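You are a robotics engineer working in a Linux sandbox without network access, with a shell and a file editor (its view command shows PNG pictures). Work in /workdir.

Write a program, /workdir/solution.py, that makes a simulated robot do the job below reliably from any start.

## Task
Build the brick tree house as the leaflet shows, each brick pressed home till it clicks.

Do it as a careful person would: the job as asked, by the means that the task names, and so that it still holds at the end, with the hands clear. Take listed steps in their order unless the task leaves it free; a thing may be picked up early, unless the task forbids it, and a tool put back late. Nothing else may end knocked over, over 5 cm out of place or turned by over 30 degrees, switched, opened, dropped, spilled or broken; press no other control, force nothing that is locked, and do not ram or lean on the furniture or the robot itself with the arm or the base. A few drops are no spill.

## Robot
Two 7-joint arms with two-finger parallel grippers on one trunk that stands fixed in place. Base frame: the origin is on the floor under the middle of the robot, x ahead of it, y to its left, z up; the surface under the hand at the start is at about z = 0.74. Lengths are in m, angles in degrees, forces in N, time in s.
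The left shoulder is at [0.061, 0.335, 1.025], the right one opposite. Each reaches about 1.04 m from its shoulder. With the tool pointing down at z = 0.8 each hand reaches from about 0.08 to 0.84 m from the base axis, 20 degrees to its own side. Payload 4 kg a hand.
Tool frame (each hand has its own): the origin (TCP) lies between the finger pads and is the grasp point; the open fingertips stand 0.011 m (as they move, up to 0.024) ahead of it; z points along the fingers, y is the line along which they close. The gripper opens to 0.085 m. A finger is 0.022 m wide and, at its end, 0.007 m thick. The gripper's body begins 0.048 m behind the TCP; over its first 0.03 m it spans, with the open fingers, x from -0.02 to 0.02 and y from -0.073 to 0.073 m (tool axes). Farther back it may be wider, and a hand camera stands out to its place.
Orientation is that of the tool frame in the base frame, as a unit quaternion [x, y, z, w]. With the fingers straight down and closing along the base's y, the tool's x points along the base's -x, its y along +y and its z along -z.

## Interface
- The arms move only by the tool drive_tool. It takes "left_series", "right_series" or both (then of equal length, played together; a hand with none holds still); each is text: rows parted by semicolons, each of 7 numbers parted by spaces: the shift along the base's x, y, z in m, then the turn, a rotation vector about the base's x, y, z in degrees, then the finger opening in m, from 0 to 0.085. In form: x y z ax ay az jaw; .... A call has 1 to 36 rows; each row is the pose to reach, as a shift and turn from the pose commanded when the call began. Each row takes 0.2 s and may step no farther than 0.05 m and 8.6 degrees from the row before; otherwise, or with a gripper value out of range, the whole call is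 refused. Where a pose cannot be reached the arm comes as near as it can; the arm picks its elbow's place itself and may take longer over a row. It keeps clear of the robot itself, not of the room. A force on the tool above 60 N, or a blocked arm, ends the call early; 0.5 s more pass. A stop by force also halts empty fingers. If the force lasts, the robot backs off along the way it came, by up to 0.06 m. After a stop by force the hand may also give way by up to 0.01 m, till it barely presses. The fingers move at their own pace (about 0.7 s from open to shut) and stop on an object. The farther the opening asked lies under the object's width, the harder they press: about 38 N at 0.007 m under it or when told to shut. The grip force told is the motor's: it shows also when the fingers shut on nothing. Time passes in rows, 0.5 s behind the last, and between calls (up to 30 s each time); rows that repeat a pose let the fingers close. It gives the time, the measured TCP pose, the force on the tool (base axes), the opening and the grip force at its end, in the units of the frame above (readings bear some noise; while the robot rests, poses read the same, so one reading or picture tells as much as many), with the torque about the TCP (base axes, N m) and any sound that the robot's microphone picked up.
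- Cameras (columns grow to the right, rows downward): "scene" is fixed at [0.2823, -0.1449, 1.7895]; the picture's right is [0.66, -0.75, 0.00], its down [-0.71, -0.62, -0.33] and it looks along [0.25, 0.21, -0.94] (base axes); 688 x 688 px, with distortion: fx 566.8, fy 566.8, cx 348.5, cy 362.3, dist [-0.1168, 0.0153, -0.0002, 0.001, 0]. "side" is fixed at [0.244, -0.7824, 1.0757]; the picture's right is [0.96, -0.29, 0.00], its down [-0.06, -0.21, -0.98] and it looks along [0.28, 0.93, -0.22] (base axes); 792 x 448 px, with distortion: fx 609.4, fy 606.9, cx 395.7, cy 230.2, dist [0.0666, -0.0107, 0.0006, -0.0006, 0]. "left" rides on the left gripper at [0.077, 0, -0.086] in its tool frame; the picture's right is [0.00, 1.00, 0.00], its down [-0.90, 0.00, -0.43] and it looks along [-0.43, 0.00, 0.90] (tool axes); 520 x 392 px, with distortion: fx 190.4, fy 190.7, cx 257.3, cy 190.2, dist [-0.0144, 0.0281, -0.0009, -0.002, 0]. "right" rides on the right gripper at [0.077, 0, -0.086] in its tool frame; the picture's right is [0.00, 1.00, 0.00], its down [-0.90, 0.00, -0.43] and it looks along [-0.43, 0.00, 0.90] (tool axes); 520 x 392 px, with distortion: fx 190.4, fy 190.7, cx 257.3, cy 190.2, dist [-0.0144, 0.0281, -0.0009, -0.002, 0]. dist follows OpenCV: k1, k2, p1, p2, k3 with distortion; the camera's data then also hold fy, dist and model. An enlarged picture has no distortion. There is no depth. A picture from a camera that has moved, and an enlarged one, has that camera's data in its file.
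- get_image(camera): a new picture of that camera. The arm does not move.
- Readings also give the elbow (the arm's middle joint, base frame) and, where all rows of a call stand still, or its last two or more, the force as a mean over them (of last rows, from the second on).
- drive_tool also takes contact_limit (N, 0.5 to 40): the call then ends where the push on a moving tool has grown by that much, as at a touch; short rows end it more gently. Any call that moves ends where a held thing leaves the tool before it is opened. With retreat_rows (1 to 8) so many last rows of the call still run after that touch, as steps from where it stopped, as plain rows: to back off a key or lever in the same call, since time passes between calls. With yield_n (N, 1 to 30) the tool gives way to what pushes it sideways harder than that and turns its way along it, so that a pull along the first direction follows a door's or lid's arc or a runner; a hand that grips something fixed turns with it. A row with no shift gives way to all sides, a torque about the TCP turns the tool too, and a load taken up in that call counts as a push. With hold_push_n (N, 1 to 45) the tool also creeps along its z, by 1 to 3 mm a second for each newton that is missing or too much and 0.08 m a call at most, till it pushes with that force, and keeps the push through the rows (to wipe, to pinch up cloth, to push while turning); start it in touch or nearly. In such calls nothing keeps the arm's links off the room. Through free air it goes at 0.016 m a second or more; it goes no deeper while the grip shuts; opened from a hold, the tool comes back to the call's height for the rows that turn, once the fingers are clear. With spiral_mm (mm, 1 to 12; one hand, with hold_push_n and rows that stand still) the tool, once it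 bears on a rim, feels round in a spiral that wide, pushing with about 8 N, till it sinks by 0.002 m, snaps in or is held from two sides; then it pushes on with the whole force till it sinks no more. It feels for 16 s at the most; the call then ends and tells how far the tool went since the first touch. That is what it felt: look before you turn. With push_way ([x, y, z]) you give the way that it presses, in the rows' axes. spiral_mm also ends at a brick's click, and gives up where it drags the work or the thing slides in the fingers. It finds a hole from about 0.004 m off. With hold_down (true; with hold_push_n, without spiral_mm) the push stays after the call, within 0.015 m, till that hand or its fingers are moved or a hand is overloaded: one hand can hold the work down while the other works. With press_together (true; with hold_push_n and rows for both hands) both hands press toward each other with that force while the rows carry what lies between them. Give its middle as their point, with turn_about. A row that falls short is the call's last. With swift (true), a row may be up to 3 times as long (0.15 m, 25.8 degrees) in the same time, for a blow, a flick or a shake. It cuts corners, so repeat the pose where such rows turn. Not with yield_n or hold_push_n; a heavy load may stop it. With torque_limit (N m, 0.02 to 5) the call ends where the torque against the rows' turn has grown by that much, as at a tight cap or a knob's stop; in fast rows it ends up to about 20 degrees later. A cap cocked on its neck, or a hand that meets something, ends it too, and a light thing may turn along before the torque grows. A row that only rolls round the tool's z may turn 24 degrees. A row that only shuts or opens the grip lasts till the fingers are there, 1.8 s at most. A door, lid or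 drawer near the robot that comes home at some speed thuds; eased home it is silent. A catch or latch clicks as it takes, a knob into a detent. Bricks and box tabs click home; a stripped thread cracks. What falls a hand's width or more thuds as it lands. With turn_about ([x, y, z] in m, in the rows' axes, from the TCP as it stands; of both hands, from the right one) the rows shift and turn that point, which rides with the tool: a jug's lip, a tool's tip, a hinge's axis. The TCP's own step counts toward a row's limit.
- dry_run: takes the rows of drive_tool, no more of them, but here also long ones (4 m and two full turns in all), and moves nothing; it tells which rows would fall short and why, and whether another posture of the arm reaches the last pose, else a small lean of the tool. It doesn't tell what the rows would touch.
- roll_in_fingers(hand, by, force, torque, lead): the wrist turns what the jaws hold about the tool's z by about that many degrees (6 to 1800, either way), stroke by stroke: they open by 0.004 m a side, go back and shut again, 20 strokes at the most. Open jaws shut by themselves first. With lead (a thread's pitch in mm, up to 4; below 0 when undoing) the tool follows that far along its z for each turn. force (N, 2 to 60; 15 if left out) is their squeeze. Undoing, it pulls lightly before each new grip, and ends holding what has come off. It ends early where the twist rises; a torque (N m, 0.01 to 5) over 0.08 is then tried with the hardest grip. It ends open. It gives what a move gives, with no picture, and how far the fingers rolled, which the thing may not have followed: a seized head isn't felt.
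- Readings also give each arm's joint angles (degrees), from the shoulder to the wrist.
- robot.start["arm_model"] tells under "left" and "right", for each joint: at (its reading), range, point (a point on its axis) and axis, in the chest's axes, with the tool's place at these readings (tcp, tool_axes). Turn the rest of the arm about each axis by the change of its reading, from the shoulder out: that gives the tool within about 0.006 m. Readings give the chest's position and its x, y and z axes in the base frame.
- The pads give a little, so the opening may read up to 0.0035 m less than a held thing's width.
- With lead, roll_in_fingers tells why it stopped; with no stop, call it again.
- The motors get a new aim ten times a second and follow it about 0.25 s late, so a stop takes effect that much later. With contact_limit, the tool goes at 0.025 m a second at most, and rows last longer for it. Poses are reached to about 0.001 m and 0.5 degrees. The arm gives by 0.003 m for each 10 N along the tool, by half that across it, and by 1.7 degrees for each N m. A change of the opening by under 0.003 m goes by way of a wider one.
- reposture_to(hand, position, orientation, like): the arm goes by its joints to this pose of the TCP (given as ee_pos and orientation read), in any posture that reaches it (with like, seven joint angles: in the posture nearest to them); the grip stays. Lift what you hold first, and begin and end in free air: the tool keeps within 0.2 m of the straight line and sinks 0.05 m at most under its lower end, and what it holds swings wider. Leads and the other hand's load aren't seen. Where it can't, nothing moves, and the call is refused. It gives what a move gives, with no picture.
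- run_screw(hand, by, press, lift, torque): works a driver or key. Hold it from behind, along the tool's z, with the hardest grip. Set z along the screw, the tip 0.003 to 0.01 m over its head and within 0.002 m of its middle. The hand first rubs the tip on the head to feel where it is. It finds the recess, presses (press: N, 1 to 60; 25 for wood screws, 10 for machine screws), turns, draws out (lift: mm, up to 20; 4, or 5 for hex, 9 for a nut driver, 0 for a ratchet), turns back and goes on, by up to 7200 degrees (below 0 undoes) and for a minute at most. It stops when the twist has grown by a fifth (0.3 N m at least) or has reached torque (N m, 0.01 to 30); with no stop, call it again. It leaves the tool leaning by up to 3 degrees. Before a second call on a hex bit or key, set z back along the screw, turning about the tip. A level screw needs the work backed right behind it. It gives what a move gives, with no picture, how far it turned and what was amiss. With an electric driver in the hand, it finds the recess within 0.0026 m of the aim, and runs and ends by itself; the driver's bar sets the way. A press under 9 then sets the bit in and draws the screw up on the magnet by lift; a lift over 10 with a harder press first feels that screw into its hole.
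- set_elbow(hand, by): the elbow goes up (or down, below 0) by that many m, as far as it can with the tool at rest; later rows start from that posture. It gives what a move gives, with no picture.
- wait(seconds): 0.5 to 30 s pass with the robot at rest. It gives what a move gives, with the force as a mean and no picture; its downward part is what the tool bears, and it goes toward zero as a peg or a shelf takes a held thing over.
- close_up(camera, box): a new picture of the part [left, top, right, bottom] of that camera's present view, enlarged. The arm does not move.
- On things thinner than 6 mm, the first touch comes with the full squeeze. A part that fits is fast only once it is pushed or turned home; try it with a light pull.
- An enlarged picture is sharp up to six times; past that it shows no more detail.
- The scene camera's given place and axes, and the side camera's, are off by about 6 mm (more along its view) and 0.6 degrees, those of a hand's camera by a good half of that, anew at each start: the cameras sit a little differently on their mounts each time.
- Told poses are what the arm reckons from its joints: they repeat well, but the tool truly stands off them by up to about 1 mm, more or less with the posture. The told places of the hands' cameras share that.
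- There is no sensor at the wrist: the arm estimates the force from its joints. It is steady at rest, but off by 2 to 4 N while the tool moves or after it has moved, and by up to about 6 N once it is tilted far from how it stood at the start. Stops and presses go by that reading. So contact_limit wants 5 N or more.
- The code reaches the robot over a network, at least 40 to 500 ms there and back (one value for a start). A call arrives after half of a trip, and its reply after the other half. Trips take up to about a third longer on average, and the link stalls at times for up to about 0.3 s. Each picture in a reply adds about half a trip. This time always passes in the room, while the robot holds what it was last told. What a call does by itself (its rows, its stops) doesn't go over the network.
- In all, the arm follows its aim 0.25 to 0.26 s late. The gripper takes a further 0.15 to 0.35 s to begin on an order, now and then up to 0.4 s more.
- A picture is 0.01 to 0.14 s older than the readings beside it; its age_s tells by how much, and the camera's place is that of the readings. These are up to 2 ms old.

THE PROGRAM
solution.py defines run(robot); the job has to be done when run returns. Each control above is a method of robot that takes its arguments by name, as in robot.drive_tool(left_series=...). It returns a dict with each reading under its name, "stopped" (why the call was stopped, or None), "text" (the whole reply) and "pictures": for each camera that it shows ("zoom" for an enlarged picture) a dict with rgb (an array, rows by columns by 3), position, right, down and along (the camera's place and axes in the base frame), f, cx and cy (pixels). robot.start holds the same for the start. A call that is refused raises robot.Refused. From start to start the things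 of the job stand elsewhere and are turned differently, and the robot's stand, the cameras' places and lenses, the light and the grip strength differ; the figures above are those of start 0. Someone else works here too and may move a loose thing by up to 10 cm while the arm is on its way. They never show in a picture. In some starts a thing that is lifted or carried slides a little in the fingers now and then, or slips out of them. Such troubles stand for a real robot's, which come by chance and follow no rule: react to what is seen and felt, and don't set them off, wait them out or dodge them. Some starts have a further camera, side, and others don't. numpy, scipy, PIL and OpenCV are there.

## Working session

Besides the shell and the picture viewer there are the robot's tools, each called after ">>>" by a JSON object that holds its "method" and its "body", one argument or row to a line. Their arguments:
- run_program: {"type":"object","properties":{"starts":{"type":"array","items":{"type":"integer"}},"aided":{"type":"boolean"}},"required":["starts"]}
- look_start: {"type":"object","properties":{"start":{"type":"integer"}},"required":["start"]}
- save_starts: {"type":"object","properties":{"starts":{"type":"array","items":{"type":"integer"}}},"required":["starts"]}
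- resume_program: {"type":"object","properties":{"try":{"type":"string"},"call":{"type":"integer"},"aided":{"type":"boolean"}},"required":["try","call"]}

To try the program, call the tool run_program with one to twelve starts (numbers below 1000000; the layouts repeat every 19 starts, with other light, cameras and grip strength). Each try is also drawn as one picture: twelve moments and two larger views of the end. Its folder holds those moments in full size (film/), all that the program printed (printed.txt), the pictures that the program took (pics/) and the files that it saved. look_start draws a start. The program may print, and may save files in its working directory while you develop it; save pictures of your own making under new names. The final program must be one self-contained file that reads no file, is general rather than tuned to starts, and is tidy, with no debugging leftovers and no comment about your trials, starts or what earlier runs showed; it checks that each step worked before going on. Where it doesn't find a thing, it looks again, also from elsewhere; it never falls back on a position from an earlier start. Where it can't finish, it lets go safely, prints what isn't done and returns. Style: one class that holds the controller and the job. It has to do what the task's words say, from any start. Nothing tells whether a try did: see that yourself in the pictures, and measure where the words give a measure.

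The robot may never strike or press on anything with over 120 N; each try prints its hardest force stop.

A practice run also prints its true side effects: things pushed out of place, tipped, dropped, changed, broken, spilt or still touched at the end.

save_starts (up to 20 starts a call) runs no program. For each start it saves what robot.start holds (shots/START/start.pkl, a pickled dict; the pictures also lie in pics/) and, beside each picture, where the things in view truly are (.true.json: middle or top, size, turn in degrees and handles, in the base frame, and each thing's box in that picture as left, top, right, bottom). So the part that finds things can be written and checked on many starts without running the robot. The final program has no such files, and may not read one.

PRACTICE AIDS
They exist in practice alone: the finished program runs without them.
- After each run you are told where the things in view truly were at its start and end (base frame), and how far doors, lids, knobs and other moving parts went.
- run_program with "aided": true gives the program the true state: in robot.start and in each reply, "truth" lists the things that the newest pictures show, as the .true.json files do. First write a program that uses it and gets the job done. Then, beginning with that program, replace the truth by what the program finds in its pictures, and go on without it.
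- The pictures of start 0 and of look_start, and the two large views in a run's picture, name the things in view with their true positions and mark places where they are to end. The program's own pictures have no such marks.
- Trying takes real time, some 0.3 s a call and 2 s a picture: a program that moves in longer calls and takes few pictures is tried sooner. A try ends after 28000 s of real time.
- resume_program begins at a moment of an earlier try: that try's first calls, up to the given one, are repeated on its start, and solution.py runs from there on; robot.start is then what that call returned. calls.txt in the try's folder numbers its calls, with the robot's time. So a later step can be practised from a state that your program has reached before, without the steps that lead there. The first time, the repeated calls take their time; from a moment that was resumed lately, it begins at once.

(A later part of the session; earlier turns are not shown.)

```bash
cd /workdir; head -90 runs/007_start0/trace.txt | cut -c1-230
```

```text
    9 c4      pic 0 survey right [570.  10. 751.] 0.32
   11 c6      pic 1 survey right [740.  10. 751.] 0.32
   13 c8      pic 2 survey right [ 740. -240.  751.] 0.32
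   15 c10     pic 3 survey right [ 570. -240.  751.] 0.32
   22 c13     pic 4 survey left [570. 260. 751.] 0.32
   24 c15     pic 5 survey left [740. 260. 751.] 0.32
   26 c17     pic 6 survey left [740. 510. 751.] 0.32
   28 c19     pic 7 survey left [570. 510. 751.] 0.32
   28 c19      fresh: yellow 2x2@[524 176 761] tilt0 yaw74 m0.77; blue slope@[464  22 754] tilt20 yaw-91 m0.74; red 2x2@[ 460 -194  750] tilt0 yaw32 m0.72; green 2x2@[488 -56 761] tilt0 yaw62 m0.70; blue slope@[594 164 761] tilt0 
   28 c19      fresh: orange 2x8@[744 140 754] tilt0 yaw82 m0.72; red 2x4@[756 -38 761] tilt0 yaw163 m0.70; green 2x6@[739  30 761] tilt0 yaw171 m0.65; brown 2x2@[681 -64 761] tilt0 yaw69 m0.61 | missing 6
   28 c19      fresh: brown 2x2@[680 -63 761] tilt0 yaw70 m0.63 | missing 6
   28 c19      fresh: green 2x2@[488 -54 761] tilt0 yaw63 m0.74; red 2x2@[ 459 -192  750] tilt0 yaw32 m0.68; light green 2x4@[ 567 -189  761] tilt0 yaw40 m0.60 | missing 5
   28 c19      fresh: brown 2x2@[620 410 761] tilt0 yaw62 m0.82; yellow 2x2@[530 173 761] tilt0 yaw73 m0.81; brown 2x2@[524 396 761] tilt0 yaw26 m0.79; blue slope@[601 160 761] tilt0 yaw-147 m0.78; brown 2x2@[465 322 750] tilt0 ya
   28 c19      fresh: brown 2x2@[831 340 761] tilt0 yaw69 m0.87; blue slope@[598 160 761] tilt0 yaw-147 m0.84; brown 2x2@[788 283 761] tilt0 yaw-1 m0.76; brown 2x2@[617 410 761] tilt0 yaw61 m0.68; orange 2x8@[749 135 754] tilt0 ya
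   28 c19      fresh: brown 2x2@[617 407 761] tilt0 yaw61 m0.79 | missing 0
   28 c19      fresh: brown 2x2@[464 320 750] tilt0 yaw13 m0.76; brown 2x2@[523 393 761] tilt0 yaw26 m0.68; brown 2x2@[618 407 761] tilt0 yaw61 m0.67 | missing 0
   28 c19   board [661.5  50.2 751. ] [ 0.   0.  -0.5] plate base plate@[591  19 754] tilt0 yaw85 m0.53 missing []
   53 c21     pic 8 calibrate left [530. 173. 761.] 0.16
   57 c23     pic 9 calibrate left [530. 173. 761.] 0.16
   60 c25     pic 10 calibrate left [530. 173. 761.] 0.16
   60 c25   offset left [-0.5  1.5  3.8]
   73 c30     pic 11 calibrate right [ 567. -189.  761.] 0.16
   77 c32     pic 12 calibrate right [ 567. -189.  761.] 0.16
   81 c34     pic 13 calibrate right [ 567. -189.  761.] 0.16
   81 c34   offset right [-0.2 -3.4  1.2]
   84 c36     pic 14 find_plate right [591.  19. 754.] 0.3
   84 c36      plate fit 0.55 rim 0.80 n 2184 moved [-0.1 -0.   0.2] [ 0.3 -0.1  0.1]
   84 c36      plate fit 0.55 rim 0.80 n 2184 moved [-0.1 -0.   0.2] [ 0.3 -0.1  0.1]
   84 c36   plate base plate@[593  19 755] tilt0 yaw86 m0.00
   90 c38     pic 15 inspect right [680. -63. 761.] 0.13
   90 c38      fresh: brown 2x2@[684 -64 761] tilt0 yaw70 m0.85; red 2x2@[743 -32 761] tilt0 yaw73 m0.53 | missing 1
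   90 c38   TAKE brown 2x2@[684 -64 761] tilt0 yaw70 m0.85 right lean 0 gripcost 0.0 cost 0.3 open 0.048 SEAT 0
  102 c44     pic 16 align right [590. -19. 783.] 0.12
  102 c44      held score 0.78 moved(tool axes) [-0.3  0.2  0.1] [-0.1  0.6 -0.1]
  102 c44      plate fit 0.82 rim 0.97 n 812 moved [ 0.4  0.2 -0. ] [-0.2 -0.1 -0.1]
  102 c44     press seat [589.3 -27.8 788.1]
  104 c45      drive press right to [589.3 -27.8 795.6] err [-0.1 -0.1  0.1] 0.3deg F [0.8, 0.1, 0.0] T [0.14, 0.07, 0.02] w 0.0315  []
  106 c46      drive press right to [589.3 -27.8 783.6] err [0.6 0.4 8.7] 0.1deg F [-2.5, -2.1, 14.7] T [-0.04, 0.19, -0.1] w 0.0315  []
  107 c47      drive press right to [589.3 -27.8 780.3] err [ 0.7  0.5 12. ] 0.1deg F [-4.1, -2.6, 19.5] T [-0.18, 0.2, -0.13] w 0.0315  []
  108 c48      drive press right to [589.3 -27.8 776.7] err [ 0.7  0.5 15.6] 0.1deg F [-5.8, -3.7, 24.2] T [-0.21, 0.2, -0.08] w 0.0315  []
  109 c49      drive press right to [589.3 -27.8 792.3] err [-0.4  0.  -0.4] 0.2deg F [0.1, 0.8, -0.4] T [-0.08, 0.09, -0.03] w 0.0315  []
  109 c49     !! NO CLICK
  111 c52     pic 17 align right [590. -18. 783.] 0.12
  111 c52      held score 0.75 moved(tool axes) [ 0.1  0.1 -0.1] [ 0.   0.2 -0.1]
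  111 c52      plate fit 0.82 rim 0.97 n 806 moved [-0.3 -0.1  0.1] [-0.1 -0.  -0. ]
  111 c52     press seat [588.7 -27.9 788.2]
  114 c53      drive press right to [588.7 -27.9 795.7] err [ 0.6 -0.2  0.1] 0.3deg F [-0.7, 0.2, 0.2] T [0.0, -0.01, -0.05] w 0.0315  []
  116 c54      drive press right to [588.4 -27.7 783.7] err [0.7 0.  7.6] 0.5deg F [-2.2, -1.9, 11.1] T [0.14, 0.0, 0.03] w 0.0315  []
  116 c55      drive press right to [588.4 -27.7 780.4] err [0.9 0.1 8. ] 0.4deg F [-2.4, -1.5, 12.8] T [0.1, -0.01, 0.03] w 0.0315  []
  118 c56      drive press right to [588.4 -27.7 776.8] err [ 1.   0.1 11.5] 0.5deg F [-4.0, -2.3, 18.1] T [0.07, 0.09, 0.05] w 0.0315  ['heard: click']
  119 c57      drive press right to [588.4 -27.7 788.3] err [ 0.6 -0.9  0.5] 0.2deg F [0.1, -0.2, 1.3] T [0.11, -0.03, -0.01] w 0.0315  []
  119 c57     clicked
  123 c61     pic 18 sits_home right [589. -28. 768.] 0.15
  123 c61      plate fit 0.82 rim 0.95 n 1263 moved [-0.7  0.5 -0.3] [-0.1  0.  -0. ]
  123 c61     home 0 score 0.68 [-0.1 -0.   0.5] [-0.2  1.2  0.3] real 149 cpu 26
  128 c63     pic 19 take_stock right [677. -62. 751.] 0.19
  128 c63      fresh: red 2x4@[759 -37 761] tilt0 yaw163 m0.81 | missing 0
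  138 c67     pic 20 inspect left [618. 407. 761.] 0.13
  138 c67      fresh: brown 2x2@[615 408 761] tilt0 yaw62 m0.84 | missing 0
  138 c67   TAKE brown 2x2@[615 408 761] tilt0 yaw62 m0.84 left lean 0 gripcost 0.0 cost 0.2 open 0.048 SEAT 1
  148 c73     pic 21 align left [595.  58. 783.] 0.12
  148 c73      held score 0.78 moved(tool axes) [ 1.2  0.3 -0.1] [0.3 0.9 0.2]
  148 c73      plate fit 0.83 rim 0.98 n 758 moved [-0.6 -2.2  0.4] [-0.1 -0.1 -0.4]
  148 c73     press seat [596.1  66.6 788. ]
  150 c74      drive press left to [596.1  66.6 795.5] err [ 0.3 -0.   0.5] 0.3deg F [-3.1, 0.7, -0.3] T [-0.02, -0.47, 0.04] w 0.0315  []
  152 c75      drive press left to [595.9  66.6 783.5] err [ 1.1 -0.3  8.8] 0.4deg F [-5.5, 1.9, 12.6] T [-0.03, -0.19, 0.01] w 0.0315  []
  153 c76      drive press left to [595.9  66.6 780.2] err [ 1.2 -0.4 12. ] 0.5deg F [-7.6, 3.1, 18.1] T [-0.06, -0.09, -0.04] w 0.0315  []
  154 c77      drive press left to [595.9  66.6 776.6] err [ 1.4 -0.5 15.4] 0.4deg F [-8.8, 4.6, 22.4] T [0.01, -0.11, 0.03] w 0.0315  []
  155 c78      drive press left to [595.9  66.6 792. ] err [-0.2 -0.3 -0.4] 0.3deg F [-1.7, 0.6, -0.7] T [-0.01, -0.23, 0.01] w 0.0315  []
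  155 c78     !! NO CLICK
  157 c81     pic 22 align left [595.  57. 783.] 0.12
  157 c81      held score 0.80 moved(tool axes) [-0.3  0.2  0. ] [-0.3 -0.4  0.4]
  157 c81      plate fit 0.84 rim 0.98 n 767 moved [-0.7 -0.5 -0. ] [-0.  -0.  -0.4]
  157 c81     press seat [595.8  65.9 788. ]
  160 c82      drive press left to [595.8  65.9 795.5] err [0.4 0.3 0.2] 0.3deg F [-2.2, -0.4, 0.5] T [0.12, -0.33, -0.12] w 0.0315  []
  162 c83      drive press left to [595.5  65.7 783.5] err [ 1.2 -0.5  8.6] 0.3deg F [-3.7, 1.9, 11.3] T [0.07, -0.1, -0.1] w 0.0315  []
  162 c84      drive press left to [595.5  65.7 780.2] err [ 1.3 -0.6 11.9] 0.3deg F [-6.1, 3.2, 16.2] T [0.08, -0.07, -0.09] w 0.0315  []
  164 c85      drive press left to [595.5  65.7 776.6] err [ 1.6 -0.7 15.4] 0.3deg F [-8.3, 4.5, 22.1] T [0.1, -0.06, -0.1] w 0.0315  []
  165 c86      drive press left to [595.5  65.7 792. ] err [-0.1 -0.6  0. ] 0.3deg F [-2.1, 0.7, -1.0] T [-0.01, -0.41, -0.11] w 0.0315  []
  165 c86     !! NO CLICK
  167 c89     pic 23 align left [595.  56. 783.] 0.12
  167 c89      held score 0.78 moved(tool axes) [-0.2 -0.1  0.3] [-0.   0.  -0.1]
  167 c89      plate fit 0.84 rim 0.98 n 767 moved [ 0.5 -0.5  0.2] [-0.  -0.   0.1]
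  167 c89     press seat [596.   65.3 788.5]
  169 c90      drive press left to [596.   65.3 796. ] err [ 0.1 -0.4 -0.1] 0.2deg F [-0.9, 0.2, -0.7] T [0.01, -0.18, -0.06] w 0.0315  []
  171 c91      drive press left to [596.   65.5 784. ] err [ 0.9 -0.8  7.7] 0.4deg F [-4.4, 1.4, 13.0] T [0.15, -0.01, -0.03] w 0.0315  []
  172 c92      drive press left to [596.   65.5 780.7] err [ 0.9 -0.8 11. ] 0.4deg F [-6.6, 2.4, 17.7] T [0.14, -0.06, -0.03] w 0.0315  []
  173 c93      drive press left to [596.   65.5 777.1] err [ 1.2 -0.9 14.5] 0.4deg F [-8.2, 2.7, 22.6] T [0.29, 0.0, -0.03] w 0.0315  []
  174 c94      drive press left to [596.   65.5 791.6] err [ 0.2 -0.1 -0.2] 0.2deg F [-1.1, 0.9, 1.0] T [-0.07, -0.17, 0.0] w 0.0315  []
  174 c94     !! NO CLICK
```

```bash
cd /workdir; ls; ls w; wc -l w/p*.py; cat w/p1_geometry.py
```

```text
pics
runs
shots
solution.py
start0
w
base.py
collect.py
dev.py
exp3.py
geo.pkl
leaf.py
leaf2.py
leaflet.png
m1.png
m2.png
mk.sh
mock.py
mont.py
o1.txt
o2.txt
old_p2.py
old_p3.py
old_p4.py
p1_geometry.py
p2_fit.py
p3_find.py
p4_arm.py
p5_job.py
t1.py
t2.py
t3.py
t4.py
t5.py
t6.py
t7.py
t8.py
t9.py
trace.py
  216 w/p1_geometry.py
  179 w/p2_fit.py
  242 w/p3_find.py
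  159 w/p4_arm.py
  667 w/p5_job.py
 1463 total
"""Build the brick tree house of the leaflet with two arms and their hand cameras.

Poses are 4 x 4 matrices. A part's own frame has its origin in the middle of its underside,
x along its length (a slope falls toward +x) and z along its studs.
"""
from collections import Counter
from contextlib import suppress
from functools import lru_cache
from itertools import islice, product
from types import SimpleNamespace

import cv2
import numpy as np
from scipy.spatial import KDTree
from scipy.spatial.transform import Rotation

# ---------------------------------------------------------------- the bricks and the leaflet

PITCH, PLAY = 0.016, 0.0004
BRICK, PLATE, SLOPE_LIP = 0.0192, 0.0064, 0.0066
STUD_HEIGHT, STUD_RADIUS, STUD_BORE = 0.0042, 0.0046, 0.0029
WALL, TUBE_RADII = 0.0029, (0.0049, 0.0065)

# kind: colour, studs along, studs across, height
KINDS = {
    "base plate": ("green", 12, 6, PLATE),
    "brown 2x2": ("brown", 2, 2, BRICK),
    "orange 2x8": ("orange", 8, 2, PLATE),
    "red 2x4": ("red", 4, 2, BRICK),
    "red 2x2": ("red", 2, 2, BRICK),
    "yellow 2x2": ("yellow", 2, 2, BRICK),
    "blue slope": ("blue", 2, 2, BRICK),
    "green 2x6": ("green", 6, 2, BRICK),
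    "light green 2x4": ("light green", 4, 2, BRICK),
    "green 2x2": ("green", 2, 2, BRICK),
}

# The leaflet's steps 2 to 10. All parts stand on the base plate's two middle rows.
# kind, first stud column (of 0 to 11), bricks beneath, plates beneath, turn
LEAFLET = [
    ("brown 2x2", 2, 0, 1, 0), ("brown 2x2", 8, 0, 1, 0),
    ("brown 2x2", 2, 1, 1, 0), ("brown 2x2", 8, 1, 1, 0),
    ("orange 2x8", 2, 2, 1, 0),
    ("red 2x4", 2, 2, 2, 0), ("brown 2x2", 8, 2, 2, 0),
    ("yellow 2x2", 2, 3, 2, 0), ("red 2x2", 4, 3, 2, 0), ("brown 2x2", 8, 3, 2, 0),
    ("blue slope", 2, 4, 2, 180), ("blue slope", 4, 4, 2, 0),
    ("green 2x6", 6, 4, 2, 0),
    ("light green 2x4", 7, 5, 2, 0),
    ("green 2x2", 8, 6, 2, 0),
]


# ---------------------------------------------------------------- poses and shapes

UP = np.array([0, 0, 1.0])


def pose(place=(0, 0, 0), turn=(0, 0, 0)):
    """A pose from a position and a rotation matrix or a rotation vector in degrees."""
    result = np.eye(4)
    turn = np.asarray(turn, float)
    result[:3, :3] = turn if turn.ndim == 2 else Rotation.from_rotvec(turn, degrees=True).as_matrix()
    result[:3, 3] = place
    return result


def inverse(frame):
    return pose(-frame[:3, :3].T @ frame[:3, 3], frame[:3, :3].T)


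def apply(frame, points):
    return np.asarray(points) @ frame[:3, :3].T + frame[:3, 3]


def turn_of(frame):
    return Rotation.from_matrix(frame[:3, :3]).as_rotvec(degrees=True)


def shifted(frame, shift):
    return pose(frame[:3, 3] + shift, frame[:3, :3])


def length(vector):
    return float(np.linalg.norm(vector))


def unit(vectors):
    vectors = np.asarray(vectors, float)
    return vectors / np.maximum(np.linalg.norm(vectors, axis=-1, keepdims=True), 1e-12)


def angle_between(a, b):
    return float(np.degrees(np.arccos(np.clip(unit(a) @ unit(b), -1, 1))))


def turn_between(a, b):
    """The shortest turn from one direction to another, as a rotation vector in degrees."""
    return unit(np.cross(a, b)) * angle_between(a, b)


def apart(a, b):
    """The distance and the angle between two poses."""
    return length(a[:3, 3] - b[:3, 3]), length(turn_of(inverse(a) @ b))


def wrapped(degrees):
    return (degrees + 180) % 360 - 180


def box_corners(low, high):
    return np.array(list(product(*zip(low, high))), float)


def box_planes(low, high):
    """The planes (normal, offset) of a box; inside is where normal . point < offset."""
    return np.c_[np.r_[np.eye(3), -np.eye(3)], np.r_[high, np.negative(low)]]


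@lru_cache(None)
def shape(kind):
    """The solid of a kind of part, with points along all the edges that a camera can see of it."""
    colour, columns, rows, height = KINDS[kind]
    x, y = (columns * PITCH - PLAY) / 2, (rows * PITCH - PLAY) / 2
    sloped = kind == "blue slope"
    profile = [(-x, 0), (x, 0)] + ([(x, SLOPE_LIP), (0, height)] if sloped else [(x, height)]) + [(-x, height)]
    profile = np.array([(a, 0, b) for a, b in profile])
    studs = np.array([((i - (columns - 1) / 2) * PITCH, (j - (rows - 1) / 2) * PITCH)
                      for i in range(1 if sloped else columns) for j in range(rows)])
    across = np.array([0, 1.0, 0])
    samples = []

    def line(a, b, first, second, role):
        count = max(2, round(length(b - a) / 0.002))
        for share in (np.arange(count) + 0.5) / count:
            samples.append(np.r_[a + share * (b - a), unit(b - a), first, second, role])

    def circle(centre, radius, face, role, walled=False):
        for angle in np.radians(np.arange(15, 360, 30)):
            out = np.array([np.cos(angle), np.sin(angle), 0])
            samples.append(np.r_[centre + radius * out, np.cross(UP, out), face, out if walled else face, role])

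    normals = unit(np.cross(across, np.roll(profile, -1, 0) - profile))
    for i, corner in enumerate(profile):
        line(corner - y * across, corner + y * across, normals[i - 1], normals[i], 0)
        for side in (-across, across):
            line(corner + y * side, profile[(i + 1) % len(profile)] + y * side, normals[i], side, 0)
    for stud in studs:
        circle(np.r_[stud, height + STUD_HEIGHT], STUD_RADIUS, UP, 1, walled=True)
        circle(np.r_[stud, height + STUD_HEIGHT], STUD_BORE, UP, 1)
        circle(np.r_[stud, height], STUD_RADIUS, UP, 2, walled=True)
    if rows == 2:
        rim = np.array([(-1, -1, 0), (1, -1, 0), (1, 1, 0), (-1, 1, 0)]) * (x - WALL, y - WALL, 0)
        for i in range(4):
            line(rim[i - 1], rim[i], -UP, -UP, 1)
        for i, radius in product(range(columns - 1), TUBE_RADII):
            circle(np.array([(i + 1 - columns / 2) * PITCH, 0, 0]), radius, -UP, 1)
    samples = np.array(samples)
    body = np.r_[profile - y * across, profile + y * across]
    tops = samples[(samples[:, 12] == 1) & (samples[:, 2] > height) & (samples[:, 11] == 0), :3]
    box = np.array([(-x, -y, 0), (x, y, height + STUD_HEIGHT)])
    grid = np.array(list(product(*(np.linspace(a, b, 2 + int((b - a) / 0.006)) for a, b in box.T))))
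    return SimpleNamespace(
        colour=colour, half=np.array([x, y, height / 2]), height=height, sloped=sloped, studs=studs,
        centre=np.array([0, 0, height / 2]), body=body, outline=np.r_[body, tops],
        period=360 if sloped else 90 if columns == rows else 180,
        box=box, skin=grid[np.isclose(grid[:, None], box).any((1, 2))],
        planes=np.r_[np.c_[normals, (normals * profile).sum(1)], [(0, 1, 0, y), (0, -1, 0, y)]],
        points=samples[:, :3], tangents=samples[:, 3:6], faces=(samples[:, 6:9], samples[:, 9:12]),
        on_body=samples[:, 12] == 0, concave=samples[:, 12] == 2)


def slot(step):
    """Where a step of the leaflet puts its part, in the base plate's frame."""
    kind, column, bricks, plates, turn = LEAFLET[step]
    return pose(((column + KINDS[kind][1] / 2 - 6) * PITCH, 0, bricks * BRICK + plates * PLATE), (0, 0, turn))


def placed(kind, frame):
    return SimpleNamespace(kind=kind, pose=frame)


def lowest(kind, frame):
    return float(apply(frame, shape(kind).outline)[:, 2].min())


def centre_of(part):
    return apply(part.pose, shape(part.kind).centre)


def skin_of(parts):
    """Points all over the boxes round some parts."""
    return np.concatenate([np.zeros((0, 3))] + [apply(part.pose, shape(part.kind).skin) for part in parts])


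def assembly(steps):
    """The base plate and the parts of so many steps, as (kind, pose in the base plate's frame)."""
    return [("base plate", np.eye(4))] + [(LEAFLET[i][0], slot(i)) for i in range(steps)]


def fingertip(opening):
    """How far the fingertips stand ahead of the TCP; they swing on links as they close."""
    return 0.024 - 0.057 + np.sqrt(0.057 ** 2 - (opening / 2 - 0.0063) ** 2)


@lru_cache(None)
def hand_boxes(opening):
    """Boxes (low, high) in the tool frame: eight hold the fingers, three the wrist and its camera."""
    tip, half = fingertip(opening), opening / 2
    finger = [((-0.011, half, tip - 0.004), (0.011, half + 0.007, tip)),
              ((-0.011, half, tip - 0.038), (0.011, half + 0.013, tip - 0.004)),
              ((-0.018, half - 0.002, tip - 0.056), (0.018, half + 0.029, tip - 0.038)),
              ((-0.020, 0.0, -0.095), (0.020, max(0.062, half + 0.031), tip - 0.056))]
    mirrored = [((a[0], -b[1], a[2]), (b[0], -a[1], b[2])) for a, b in finger]
    return np.array(finger + mirrored + [((-0.056, -0.045, -0.330), (0.040, 0.045, -0.080)),
                                         ((0.040, -0.016, -0.135), (0.098, 0.016, -0.080)),
                                         ((0.040, -0.050, -0.330), (0.085, 0.050, -0.135))])
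```

```bash
cd /workdir; cat w/p5_job.py | head -420
```

```text
# ---------------------------------------------------------------- the controller and the job

HOVER = 0.030
GIVE = 0.0003  # how far the arm gives along the tool for each newton
SEARCH_SPOTS = [(0.57, 0.01), (0.74, 0.01), (0.74, -0.24), (0.57, -0.24),
                (0.57, 0.26), (0.74, 0.26), (0.74, 0.51), (0.57, 0.51)]


class TreeHouseBuilder:
    """Drives the arms, keeps a map of the parts and builds the leaflet's model part by part.

    A step that goes wrong raises RuntimeError; the job then frees the hand and looks again.
    """

    def __init__(self, robot):
        self.robot, self.readings = robot, robot.start
        self.lens = {hand: robot.start["pictures"][hand] for hand in SIDES}
        self.mount = {hand: inverse(self.tool(hand)) @ camera_of(self.lens[hand]) for hand in SIDES}
        self.offset = {hand: np.zeros(3) for hand in SIDES}
        self.aim = {hand: self.tool(hand) for hand in SIDES}
        self.jaw = dict.fromkeys(SIDES, WIDE)
        self.hand = None
        self.held = None
        self.board = None
        self.plate = None
        self.loose = []
        self.leads = []
        self.lane = np.zeros((0, 3))
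        self.built = 0
        self.overlooked = 0

    # ------------------------------------------------------------ moving

    def tool(self, hand):
        return pose(self.readings[f"{hand}_ee_pos"], Rotation.from_quat(self.readings[f"{hand}_orientation"]).as_matrix())

    def drive(self, path, **options):
        """Send the working hand through some poses; gives the reason if it was stopped."""
        hand = self.hand
        for first in range(0, len(path), 22):
            rows, aim = path[first:first + 22], self.aim[hand]
            series = ";".join(" ".join(f"{value:.5f}" for value in (*(row - aim)[:3, 3], *turn_of(row @ inverse(aim)),
                                                                    self.jaw[hand])) for row in rows)
            self.readings = self.robot.drive_tool(**{f"{hand}_series": series}, **options)
            stopped = self.readings["stopped"]
            self.aim[hand] = self.tool(hand) if stopped else rows[-1]
            if self.held and abs(self.readings[f"{hand}_grip_width"] - self.held.width) > 0.004:
                raise RuntimeError(f"the {self.held.kind} is not between the fingers")
            if stopped:
                return stopped
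        return None

    def path_to(self, *goals, step=0.045):
        hand = self.hand
        return path_through(hand, [self.aim[hand], *goals], step, np.array(self.readings[f"{hand}_elbow"]))

    def move(self, *goals, step=0.045, **options):
        """Go through free air, and make up for it once where the tool ends up off the last goal."""
        for _ in range(3):
            stopped = self.drive(self.path_to(*goals, step=step) + [goals[-1]], **options)
            if stopped and "left the tool" in stopped:
                continue
            if stopped:
                raise RuntimeError(f"the {self.hand} hand met something")
            distance, angle = apart(self.tool(self.hand), goals[-1])
            if distance < 0.002 and angle < 1.2:
                return
            self.aim[self.hand], goals = self.tool(self.hand), goals[-1:]
        raise RuntimeError(f"the {self.hand} hand falls short")

    def set_jaw(self, opening):
        self.jaw[self.hand] = min(opening, WIDE)
        self.drive([self.aim[self.hand]])

    def rise(self, height):
        self.move(drawn_in(self.hand, shifted(self.aim[self.hand], height * UP)), step=0.02)

    def room(self, tool, obstacles):
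        """The least gap between the working hand with its load and the things round it."""
        opening = self.held.width if self.held else self.jaw[self.hand]
        room, corners = gap(hand_boxes(opening), tool, obstacles), apply(tool, hand_corners(opening))
        if self.held:
            solid, frame = shape(self.held.kind), tool @ inverse(self.held.tool)
            room, corners = min(room, gap(solid.box[None], frame, obstacles)), np.r_[corners, apply(frame, solid.body)]
        if self.board is None:
            return room
        return min(room, corners[:, 2].min() - BOARD - 0.01, 0.03 - intrusion(self.board, corners))

    def travel(self, goal):
        """Go up, across and down to a pose, as low as the things on the way allow."""
        ends, obstacles, routes = (self.aim[self.hand], goal), self.obstacles(), []
        funnels = [(end, self.room(end, obstacles)) for end in ends]

        def spare(tool):
            wanted = min(room + np.dot(apart(tool, end), (0.4, 0.0005)) for end, room in funnels)
            return self.room(tool, obstacles) - min(wanted, 0.022)

        for height in (0, *np.arange(BOARD + 0.08, BOARD + 0.27, 0.03)):
            goals = [drawn_in(self.hand, shifted(end, (height - end[2, 3]) * UP))
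                     for end in ends if end[2, 3] < height] + [goal]
            routes.append((min(spare(tool) for tool in self.path_to(*goals, step=0.02)), goals))
            if routes[-1][0] > -0.002:
                break
        self.move(*max(routes, key=lambda route: round(route[0], 3))[1])

    def park(self):
        """Take the working hand off to its own side."""
        if self.hand:
            self.travel(tool_pose((0.36, 0.50 * SIDES[self.hand], 1.02), -100 * SIDES[self.hand]))
        self.hand = None

    def use(self, hand):
        if hand != self.hand:
            self.park()
            self.hand = hand

    # ------------------------------------------------------------ looking

    def structure(self):
        if self.plate is None:
            return []
        return [placed(kind, self.plate.pose @ place) for kind, place in assembly(self.built)]

    def forget(self, part):
        self.loose = [other for other in self.loose if other is not part]

    def obstacles(self, but=None):
        return skin_of(self.structure() + [part for part in self.loose if part is not but])

    def picture(self, point, span):
        """An enlarged picture from the working hand that shows so many m round a point."""
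        hand, lens = self.hand, self.lens[self.hand]
        local = apply(inverse(self.tool(hand) @ self.mount[hand]), point)
        size = np.array(lens["rgb"].shape[1::-1])
        half = size / 2 / np.clip(size[1] * local[2] / lens["f"] / span, 1.05, 6)
        middle = np.clip(lens["f"] * local[:2] / local[2] + (lens["cx"], lens["cy"]), half, size - half)
        reply = self.robot.close_up(camera=hand, box=np.r_[middle - half, middle + half].round(1).tolist())
        return make_view(reply["pictures"]["zoom"], self.offset[hand], self.tool(hand),
                         round(self.readings[f"{hand}_grip_width"], 3))

    def look_at(self, point, span, yaw=None, hand=None):
        """Bring a camera over a point, the higher the more it is to show, and take a picture."""
        point = np.asarray(point, float)
        nearest = min(SIDES, key=lambda side: range_of(side, point) - 0.06 * (side == self.hand))
        self.use(self.hand if self.held else hand or nearest)
        if not self.held:
            self.jaw[self.hand] = WIDE
        yaw = posture(self.hand, self.aim[self.hand]).yaw if yaw is None else yaw
        obstacles = self.obstacles()
        for farther in (0, 0.04, 0.08):
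            distance = span + farther
            for stance in stances(self.hand, point, yaw):
                tool = stance @ pose((0.06 - 0.3 * distance, 0, 0.086 - distance) if span < 0.2 else
                                     (-0.037, 0, 0.106 - distance))
                if strain(self.hand, tool) < np.inf and self.room(tool, obstacles) > 0.02:
                    self.travel(tool)
                    return self.picture(point, span)
        raise RuntimeError("no camera gets near enough")

    def grounded(self, view, part):
        """Slide a part along the line of sight till it rests on the table or the board beneath it."""
        outline = apply(part.pose, shape(part.kind).outline)
        foot = centre_of(part) if lies_flat(part) else outline[outline[:, 2].argmin()]
        drop = outline[:, 2].min() - ground_under(self.board, foot)
        if abs(drop) < 0.011 and not (self.plate and part.kind != "base plate" and over(foot, self.plate, 0.004)):
            ray = centre_of(part) - view.camera[:3, 3]
            part.pose = shifted(part.pose, -drop * ray / ray[2])
        return part

    def in_play(self, point):
        """Whether a part can lie there: the leaflet's printed bricks stand behind the board."""
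        x, y, _ = apply(inverse(self.board), point)
        return x < BOARD_HALF[0] + (0.02 if y > -0.05 else 0.10)

    def absorb(self, view):
        """Bring the map of loose parts up to date with a picture; gives the parts seen whole in it."""
        structure = self.structure() + ([placed(self.held.kind, self.tool(self.hand) @ inverse(self.held.tool))]
                                        if self.held else [])
        blockers = solids_of(part for part in structure if part.kind != "base plate")
        found, patches = recognise(view, structure)
        for part in list(self.loose):
            others = blockers + solids_of(other for other in self.loose if other is not part)
            if share_seen(view, part.kind, part.pose, others) > 0.9:
                self.forget(part)
                found.append(levelled(view, sighting(view, part.kind, part.pose, others, 0.006), others))
        fresh = []
        for part in sorted(found, key=lambda part: -part.merit - (part.kind == "base plate")):
            if (part.merit > 0.5 and part.seen > 0.9 and self.in_play(centre_of(part))
                    and not any(same_place(part, other) for other in fresh)):
                fresh.append(self.grounded(view, part))
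        self.loose = [part for part in self.loose if not any(same_place(part, other) for other in fresh)] + fresh
        for part in fresh:
            if part.kind == "base plate":
                self.forget(part)
                self.plate = self.plate or part
        if self.plate:
            self.loose = [part for part in self.loose if not over(centre_of(part), self.plate, 0.004)
                          or lowest(part.kind, part.pose) > centre_of(self.plate)[2]]
        self.leads += [(area, place) for area, place in patches if area > 0.0003 and self.in_play(place)]
        return [part for part in self.loose if any(part is other for other in fresh)]

    def missing(self):
        """The kinds of the parts still to be built in that the map doesn't hold."""
        wanted = Counter(kind for kind, *_ in LEAFLET[self.built:]) - Counter(part.kind for part in self.loose)
        return ["base plate"] * (self.plate is None) + list(wanted.elements())

    def survey(self):
        """Look over the whole work area, to find the board and the parts."""
        views = [self.look_at((*spot, BOARD), 0.32, 0, "left" if spot[1] > 0.1 else "right") for spot in SEARCH_SPOTS]
        strength, self.board = find_board(views)
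        if strength < 30:
            raise RuntimeError("the building board is not in sight")
        for view in views:
            self.absorb(view)

    def take_stock(self):
        """Search while parts are missing: first where colour was seen, then all round from other sides."""
        spots = [(apply(self.board, (x, y, 0)), yaw) for x, y, yaw in
                 product((-0.22, -0.04, 0.14), (-0.48, -0.24, 0, 0.24, 0.48), (100, -100))]
        origin, visited = self.tool(self.hand or "left")[:3, 3], []
        while len(self.missing()) > self.overlooked or self.stuck():
            self.leads = [(area, place) for area, place in self.leads
                          if not any(over(place, part, 0.02) for part in self.structure() + self.loose if area < 1)
                          and not any(length(place - other) < 0.03 for other in visited)]
            if self.leads and len(visited) < 20:
                area, place = max(self.leads, key=lambda lead: lead[0])
                visited.append(place)
                self.absorb(self.look_at(place, 0.32 if area > 0.003 else 0.19, 70 * (-1) ** len(visited)))
            elif spots:
                spots.sort(key=lambda spot: (spot[1], -length(spot[0] - origin)))
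                spot, yaw = spots.pop()
                self.absorb(self.look_at(spot, 0.32, yaw))
            elif self.stuck():
                raise LookupError(f"not found: {', '.join(self.missing())}")
            else:
                self.overlooked = len(self.missing())
        self.leads = []

    def stuck(self):
        return self.plate is None or not any(part.kind == LEAFLET[self.built][0] for part in self.loose)

    def inspect(self, part, hand, yaw):
        """Look closely at a part; gives it as it lies now, or None where it has gone."""
        before = None
        for turn in (0, 110, -110):
            span = 0.11 + 2 * shape(part.kind).half[0] * 0.75 + 0.03 * (turn != 0)
            fresh = self.absorb(self.look_at(centre_of(part), min(span, 0.199), yaw + turn, hand))
            near = [other for other in fresh if other.kind == part.kind and length(centre_of(other) - centre_of(part)) < 0.03]
            if near:
                part = max(near, key=lambda other: other.merit)
                confirmed = before is not None and angle_between(before[:3, 2], part.pose[:3, 2]) < 12
                if confirmed or part.merit > 0.6 and part.pose[2, 2] > 0.85:
                    return part
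                before = part.pose
            elif not any(other is part for other in self.loose):
                self.leads.append((1.0, centre_of(part)))
                return None
        return part if before is not None else None

    def calibrate(self, hand):
        """Measure how far a hand's camera sits off its told place, from three looks at one flat part."""
        flat = [part for part in self.loose if part.pose[2, 2] > 0.999 and inside_board(self.board, centre_of(part)) > 0.01]
        for part in sorted(flat, key=lambda part: abs(range_of(hand, centre_of(part)) - 0.52))[:3]:
            way = centre_of(part) - shoulder(hand)
            rows, seen = [np.c_[0.02 * np.eye(3), np.zeros((3, 2))]], [np.zeros(3)]
            for turn in (-110, 0, 110):
                view = self.look_at(centre_of(part), 0.16, np.degrees(np.arctan2(way[1], way[0])) + turn, hand)
                found = sighting(view, part.kind, part.pose, (), 0.014, (0.3, 0.3, 8))
                if found.merit > 0.5:
                    rows.append(np.c_[view.camera[:3, :3], -np.eye(3)[:, :2]])
                    seen.append((BOARD + shape(part.kind).half[2]) * UP - centre_of(found) + centre_of(part) * (1, 1, 0))
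            rows, seen = np.concatenate(rows), np.concatenate(seen)
            solution = np.linalg.lstsq(rows, seen, rcond=None)[0]
            if len(seen) == 12 and np.abs(rows @ solution - seen).max() < 0.002:
                self.offset[hand] = solution[:3]
                return

    def fit_plate(self, view, frame, blockers=(), search=0.004):
        """Fit the base plate with all that is built on it; one that lay flat is taken to stay so."""
        tilt = 0.3 if frame[2, 2] > 0.9995 else 3
        return fit(view, assembly(self.built), frame, (0.004, 0.004, 0.003, tilt, tilt, 3), COARSE + FINE[-2:],
                   [*blockers, *solids_of(self.loose)], search)

    def find_plate(self):
        """Look for the base plate round its last place, and measure it afresh."""
        point = centre_of(self.plate)
        for turn, span in ((0, 0.30), (90, 0.42), (-90, 0.30), (180, 0.42)):
            view = self.look_at(point, span, posture(self.hand or "left", self.aim[self.hand or "left"]).yaw + turn)
            found, patches = recognise(view, self.loose, ("green",))
            plates = [part for part in found if part.kind == "base plate"]
            fits = [(self.fit_plate(view, part.pose @ pose(turn=(0, 0, half))), part) for part in plates for half in (0, 180)]
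            if fits:
                best, part = max(fits, key=lambda pair: pair[0].rim - apart(pair[0].pose, self.plate.pose)[1] / 9000)
                point = centre_of(part)
                if best.rim > 0.5 and best.score > 0.5 and part.seen > 0.9:
                    self.plate = self.grounded(view, placed("base plate", best.pose))
                    return
            elif patches:
                point = max(patches, key=lambda patch: patch[0])[1]
        raise RuntimeError("the base plate is not in sight")

    # ------------------------------------------------------------ planning

    def fit_hand(self, hand, tool, width, obstacles):
        """The opening with which a hand fits round a part, and a cost; None where it doesn't fit."""
        cost = strain(hand, tool)
        if cost == np.inf:
            return None
        for play in (0.008, 0.004):
            opening = min(width + 2 * play, WIDE)
            corners = apply(tool, np.r_[hand_corners(width), hand_corners(opening)])
            room = min(gap(hand_boxes(jaw), tool, obstacles) for jaw in (width, opening))
            if room > 0.002 and (corners[:, 2] - ground_under(self.board, corners)).min() > 0.0004:
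                cost += 100 * intrusion(self.board, corners) + 0.003 / room + (play < 0.008)
                return SimpleNamespace(opening=opening, cost=cost)
        return None

    def seat_for(self, hand, step, grip, plate):
        """The easiest tool pose that puts a gripped part into its place in the model, with a cost."""
        found = []
        for turn in range(0, 360, shape(LEAFLET[step][0]).period):
            tool = plate @ slot(step) @ pose(turn=(0, 0, turn)) @ grip.tool
            if abs(tool[:3, 1] @ plate[:3, 1]) > 0.9:
                cost = max(strain(hand, tool), strain(hand, shifted(tool, HOVER * UP)))
                found.append(SimpleNamespace(tool=tool, cost=cost))
        return min((seat for seat in found if seat.cost < np.inf), key=lambda seat: seat.cost, default=None)

    def builders(self, plate, spare=0.0):
        """The hands that reach all of the model with the tool upright, were the base plate at this pose."""
        trunks = apply(plate, [slot(0)[:3, 3], slot(1)[:3, 3]])
        return [hand for hand in SIDES if np.all(np.abs(range_of(hand, trunks) - 0.525) < 0.15 - spare)]

    def borne(self, plate, spare=0.0):
        """Whether the base plate would lie firm under the pressing."""
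        strip = apply(plate, box_corners((-0.068 - spare, -0.028 - spare, 0), (0.068 + spare, 0.028 + spare, 0)))
        return bool(np.abs(strip[:, 2] - ground_under(self.board, strip)).max() < 0.004)

    def in_lane(self, shift):
        """The loose parts that the base plate would run into when shifted so."""
        way = np.linspace(0.015 * unit(shift), shift, 12) @ self.plate.pose[:3, :3]
        half = shape("base plate").half + (0.008, 0.008, 1)
        return [part for part in self.loose
                if (np.abs(apply(inverse(self.plate.pose), skin_of([part])[::5]) - way[:, None]) < half).all(2).any()]

    def plate_shift(self):
        """The shift that takes the base plate to a place fit to build on; None where it lies well."""
        frame = self.plate.pose
        if self.borne(frame) and self.builders(frame):
            return None
        yaw, options = np.degrees(np.arctan2(frame[1, 0], frame[0, 0])), []
        for x, y in product(np.arange(-0.15, 0.1, 0.015), np.arange(-0.36, 0.37, 0.02)):
            site = pose(apply(self.board, (x, y, 0)), (0, 0, yaw))
            hands, shift = self.builders(site, 0.025), (site - frame)[:3, 3] * (1, 1, 0)
            if hands and self.borne(site, 0.022):
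                options.append((length(shift) + 0.15 * (2 - len(hands)), shift))
        return cheapest(options, lambda shift: SimpleNamespace(shift=shift, cost=0.12 * len(self.in_lane(shift)))).shift

    def grip_cost(self, hand, part, grip):
        lean = angle_between(part.pose[:3, :3] @ grip.tool[:3, 2], -UP)
        return grip.cost + (lean / 30) ** 2 + 0.2 * (hand != self.hand) if lean < 61 else np.inf

    def plan_seating(self, part, obstacles=None):
        """The best way to take a part and put it straight into the model, or None."""
        built, obstacles = skin_of(self.structure()), self.obstacles(part) if obstacles is None else obstacles

        def complete(hand, grip):
            take = self.fit_hand(hand, part.pose @ grip.tool, grip.width, obstacles)
            seat = take and self.seat_for(hand, self.built, grip, self.plate.pose)
            if seat and gap(hand_boxes(grip.width), seat.tool, built) > 0.0015:
                return SimpleNamespace(part=part, hand=hand, grip=grip, opening=take.opening, put=None,
                                       cost=take.cost + seat.cost)
            return None

        options = [(self.grip_cost(hand, part, grip) + 30 * (1 + grip.tool[2, 2]), hand, grip)
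                   for hand in SIDES for grip in grips(part.kind) if grip.seats]
        return cheapest([option for option in options if option[0] < np.inf], complete)

    def free_sites(self, kind, start, hand, obstacles):
        """Clear places on the board that this hand and one that builds both reach, the best first."""
        sites = apply(self.board, [(x, y, 0) for x in np.arange(-0.14, 0.15, 0.02) for y in np.arange(-0.40, 0.41, 0.02)])
        room = KDTree(np.r_[obstacles, self.lane][:, :2]).query(sites[:, :2])[0]
        room = np.minimum(room, inside_board(self.board, sites) + 0.02) - length(shape(kind).half)
        builders = self.builders(self.plate.pose) or list(SIDES)
        reach = np.maximum(range_of(hand, sites), np.min([range_of(side, sites) for side in builders], 0))
        cost = 60 * (0.035 - room).clip(0) + 30 * (reach - 0.65).clip(0) + np.linalg.norm(sites - start, axis=1)
        return [sites[index] for index in cost.argsort()[:24:3] if room[index] > 0.004]

    def plan_putting(self, kind, hand, grip, resting, sites, obstacles, ready):
        """A pose at one of some sites to set a gripped part down in, resting in a given way; or None.

        With ready it must be possible to take the part from there straight into the model.
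        """
        solid = shape(kind)
        resting = shifted(resting, -apply(resting, solid.centre) * (1, 1, 0) - lowest(kind, resting) * UP)
        tool = resting @ grip.tool
        if apply(tool, hand_corners(grip.width))[:, 2].min() < 0.0004:
            return None
        for rank, site in enumerate(sites):
            plans = []
            for yaw in range(0, 360, 20):
                frame = pose(site, (0, 0, yaw)) @ resting
                put = self.fit_hand(hand, frame @ grip.tool, grip.width, obstacles)
                if put:
                    studs_away = frame[:3, 2] @ unit((site - shoulder(hand)) * (1, 1, 0))
                    turn = apart(frame @ grip.tool, self.aim[hand])[1]
                    plans.append(SimpleNamespace(pose=frame, opening=put.opening,
                                                 cost=put.cost + 1 + studs_away + turn / 500 + 0.1 * rank))
            for plan in sorted(plans, key=lambda plan: plan.cost)[:4]:
                if not ready or self.plan_seating(placed(kind, plan.pose), obstacles):
                    return plan
        return None

    def plan_moving(self, part, ready):
        """The best way to take a part and set it down elsewhere, turned toward upright; or None."""
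        obstacles = self.obstacles(part)
        sites = {hand: self.free_sites(part.kind, centre_of(part), hand, obstacles) for hand in SIDES}

        def complete(hand, grip, resting, upright):
```

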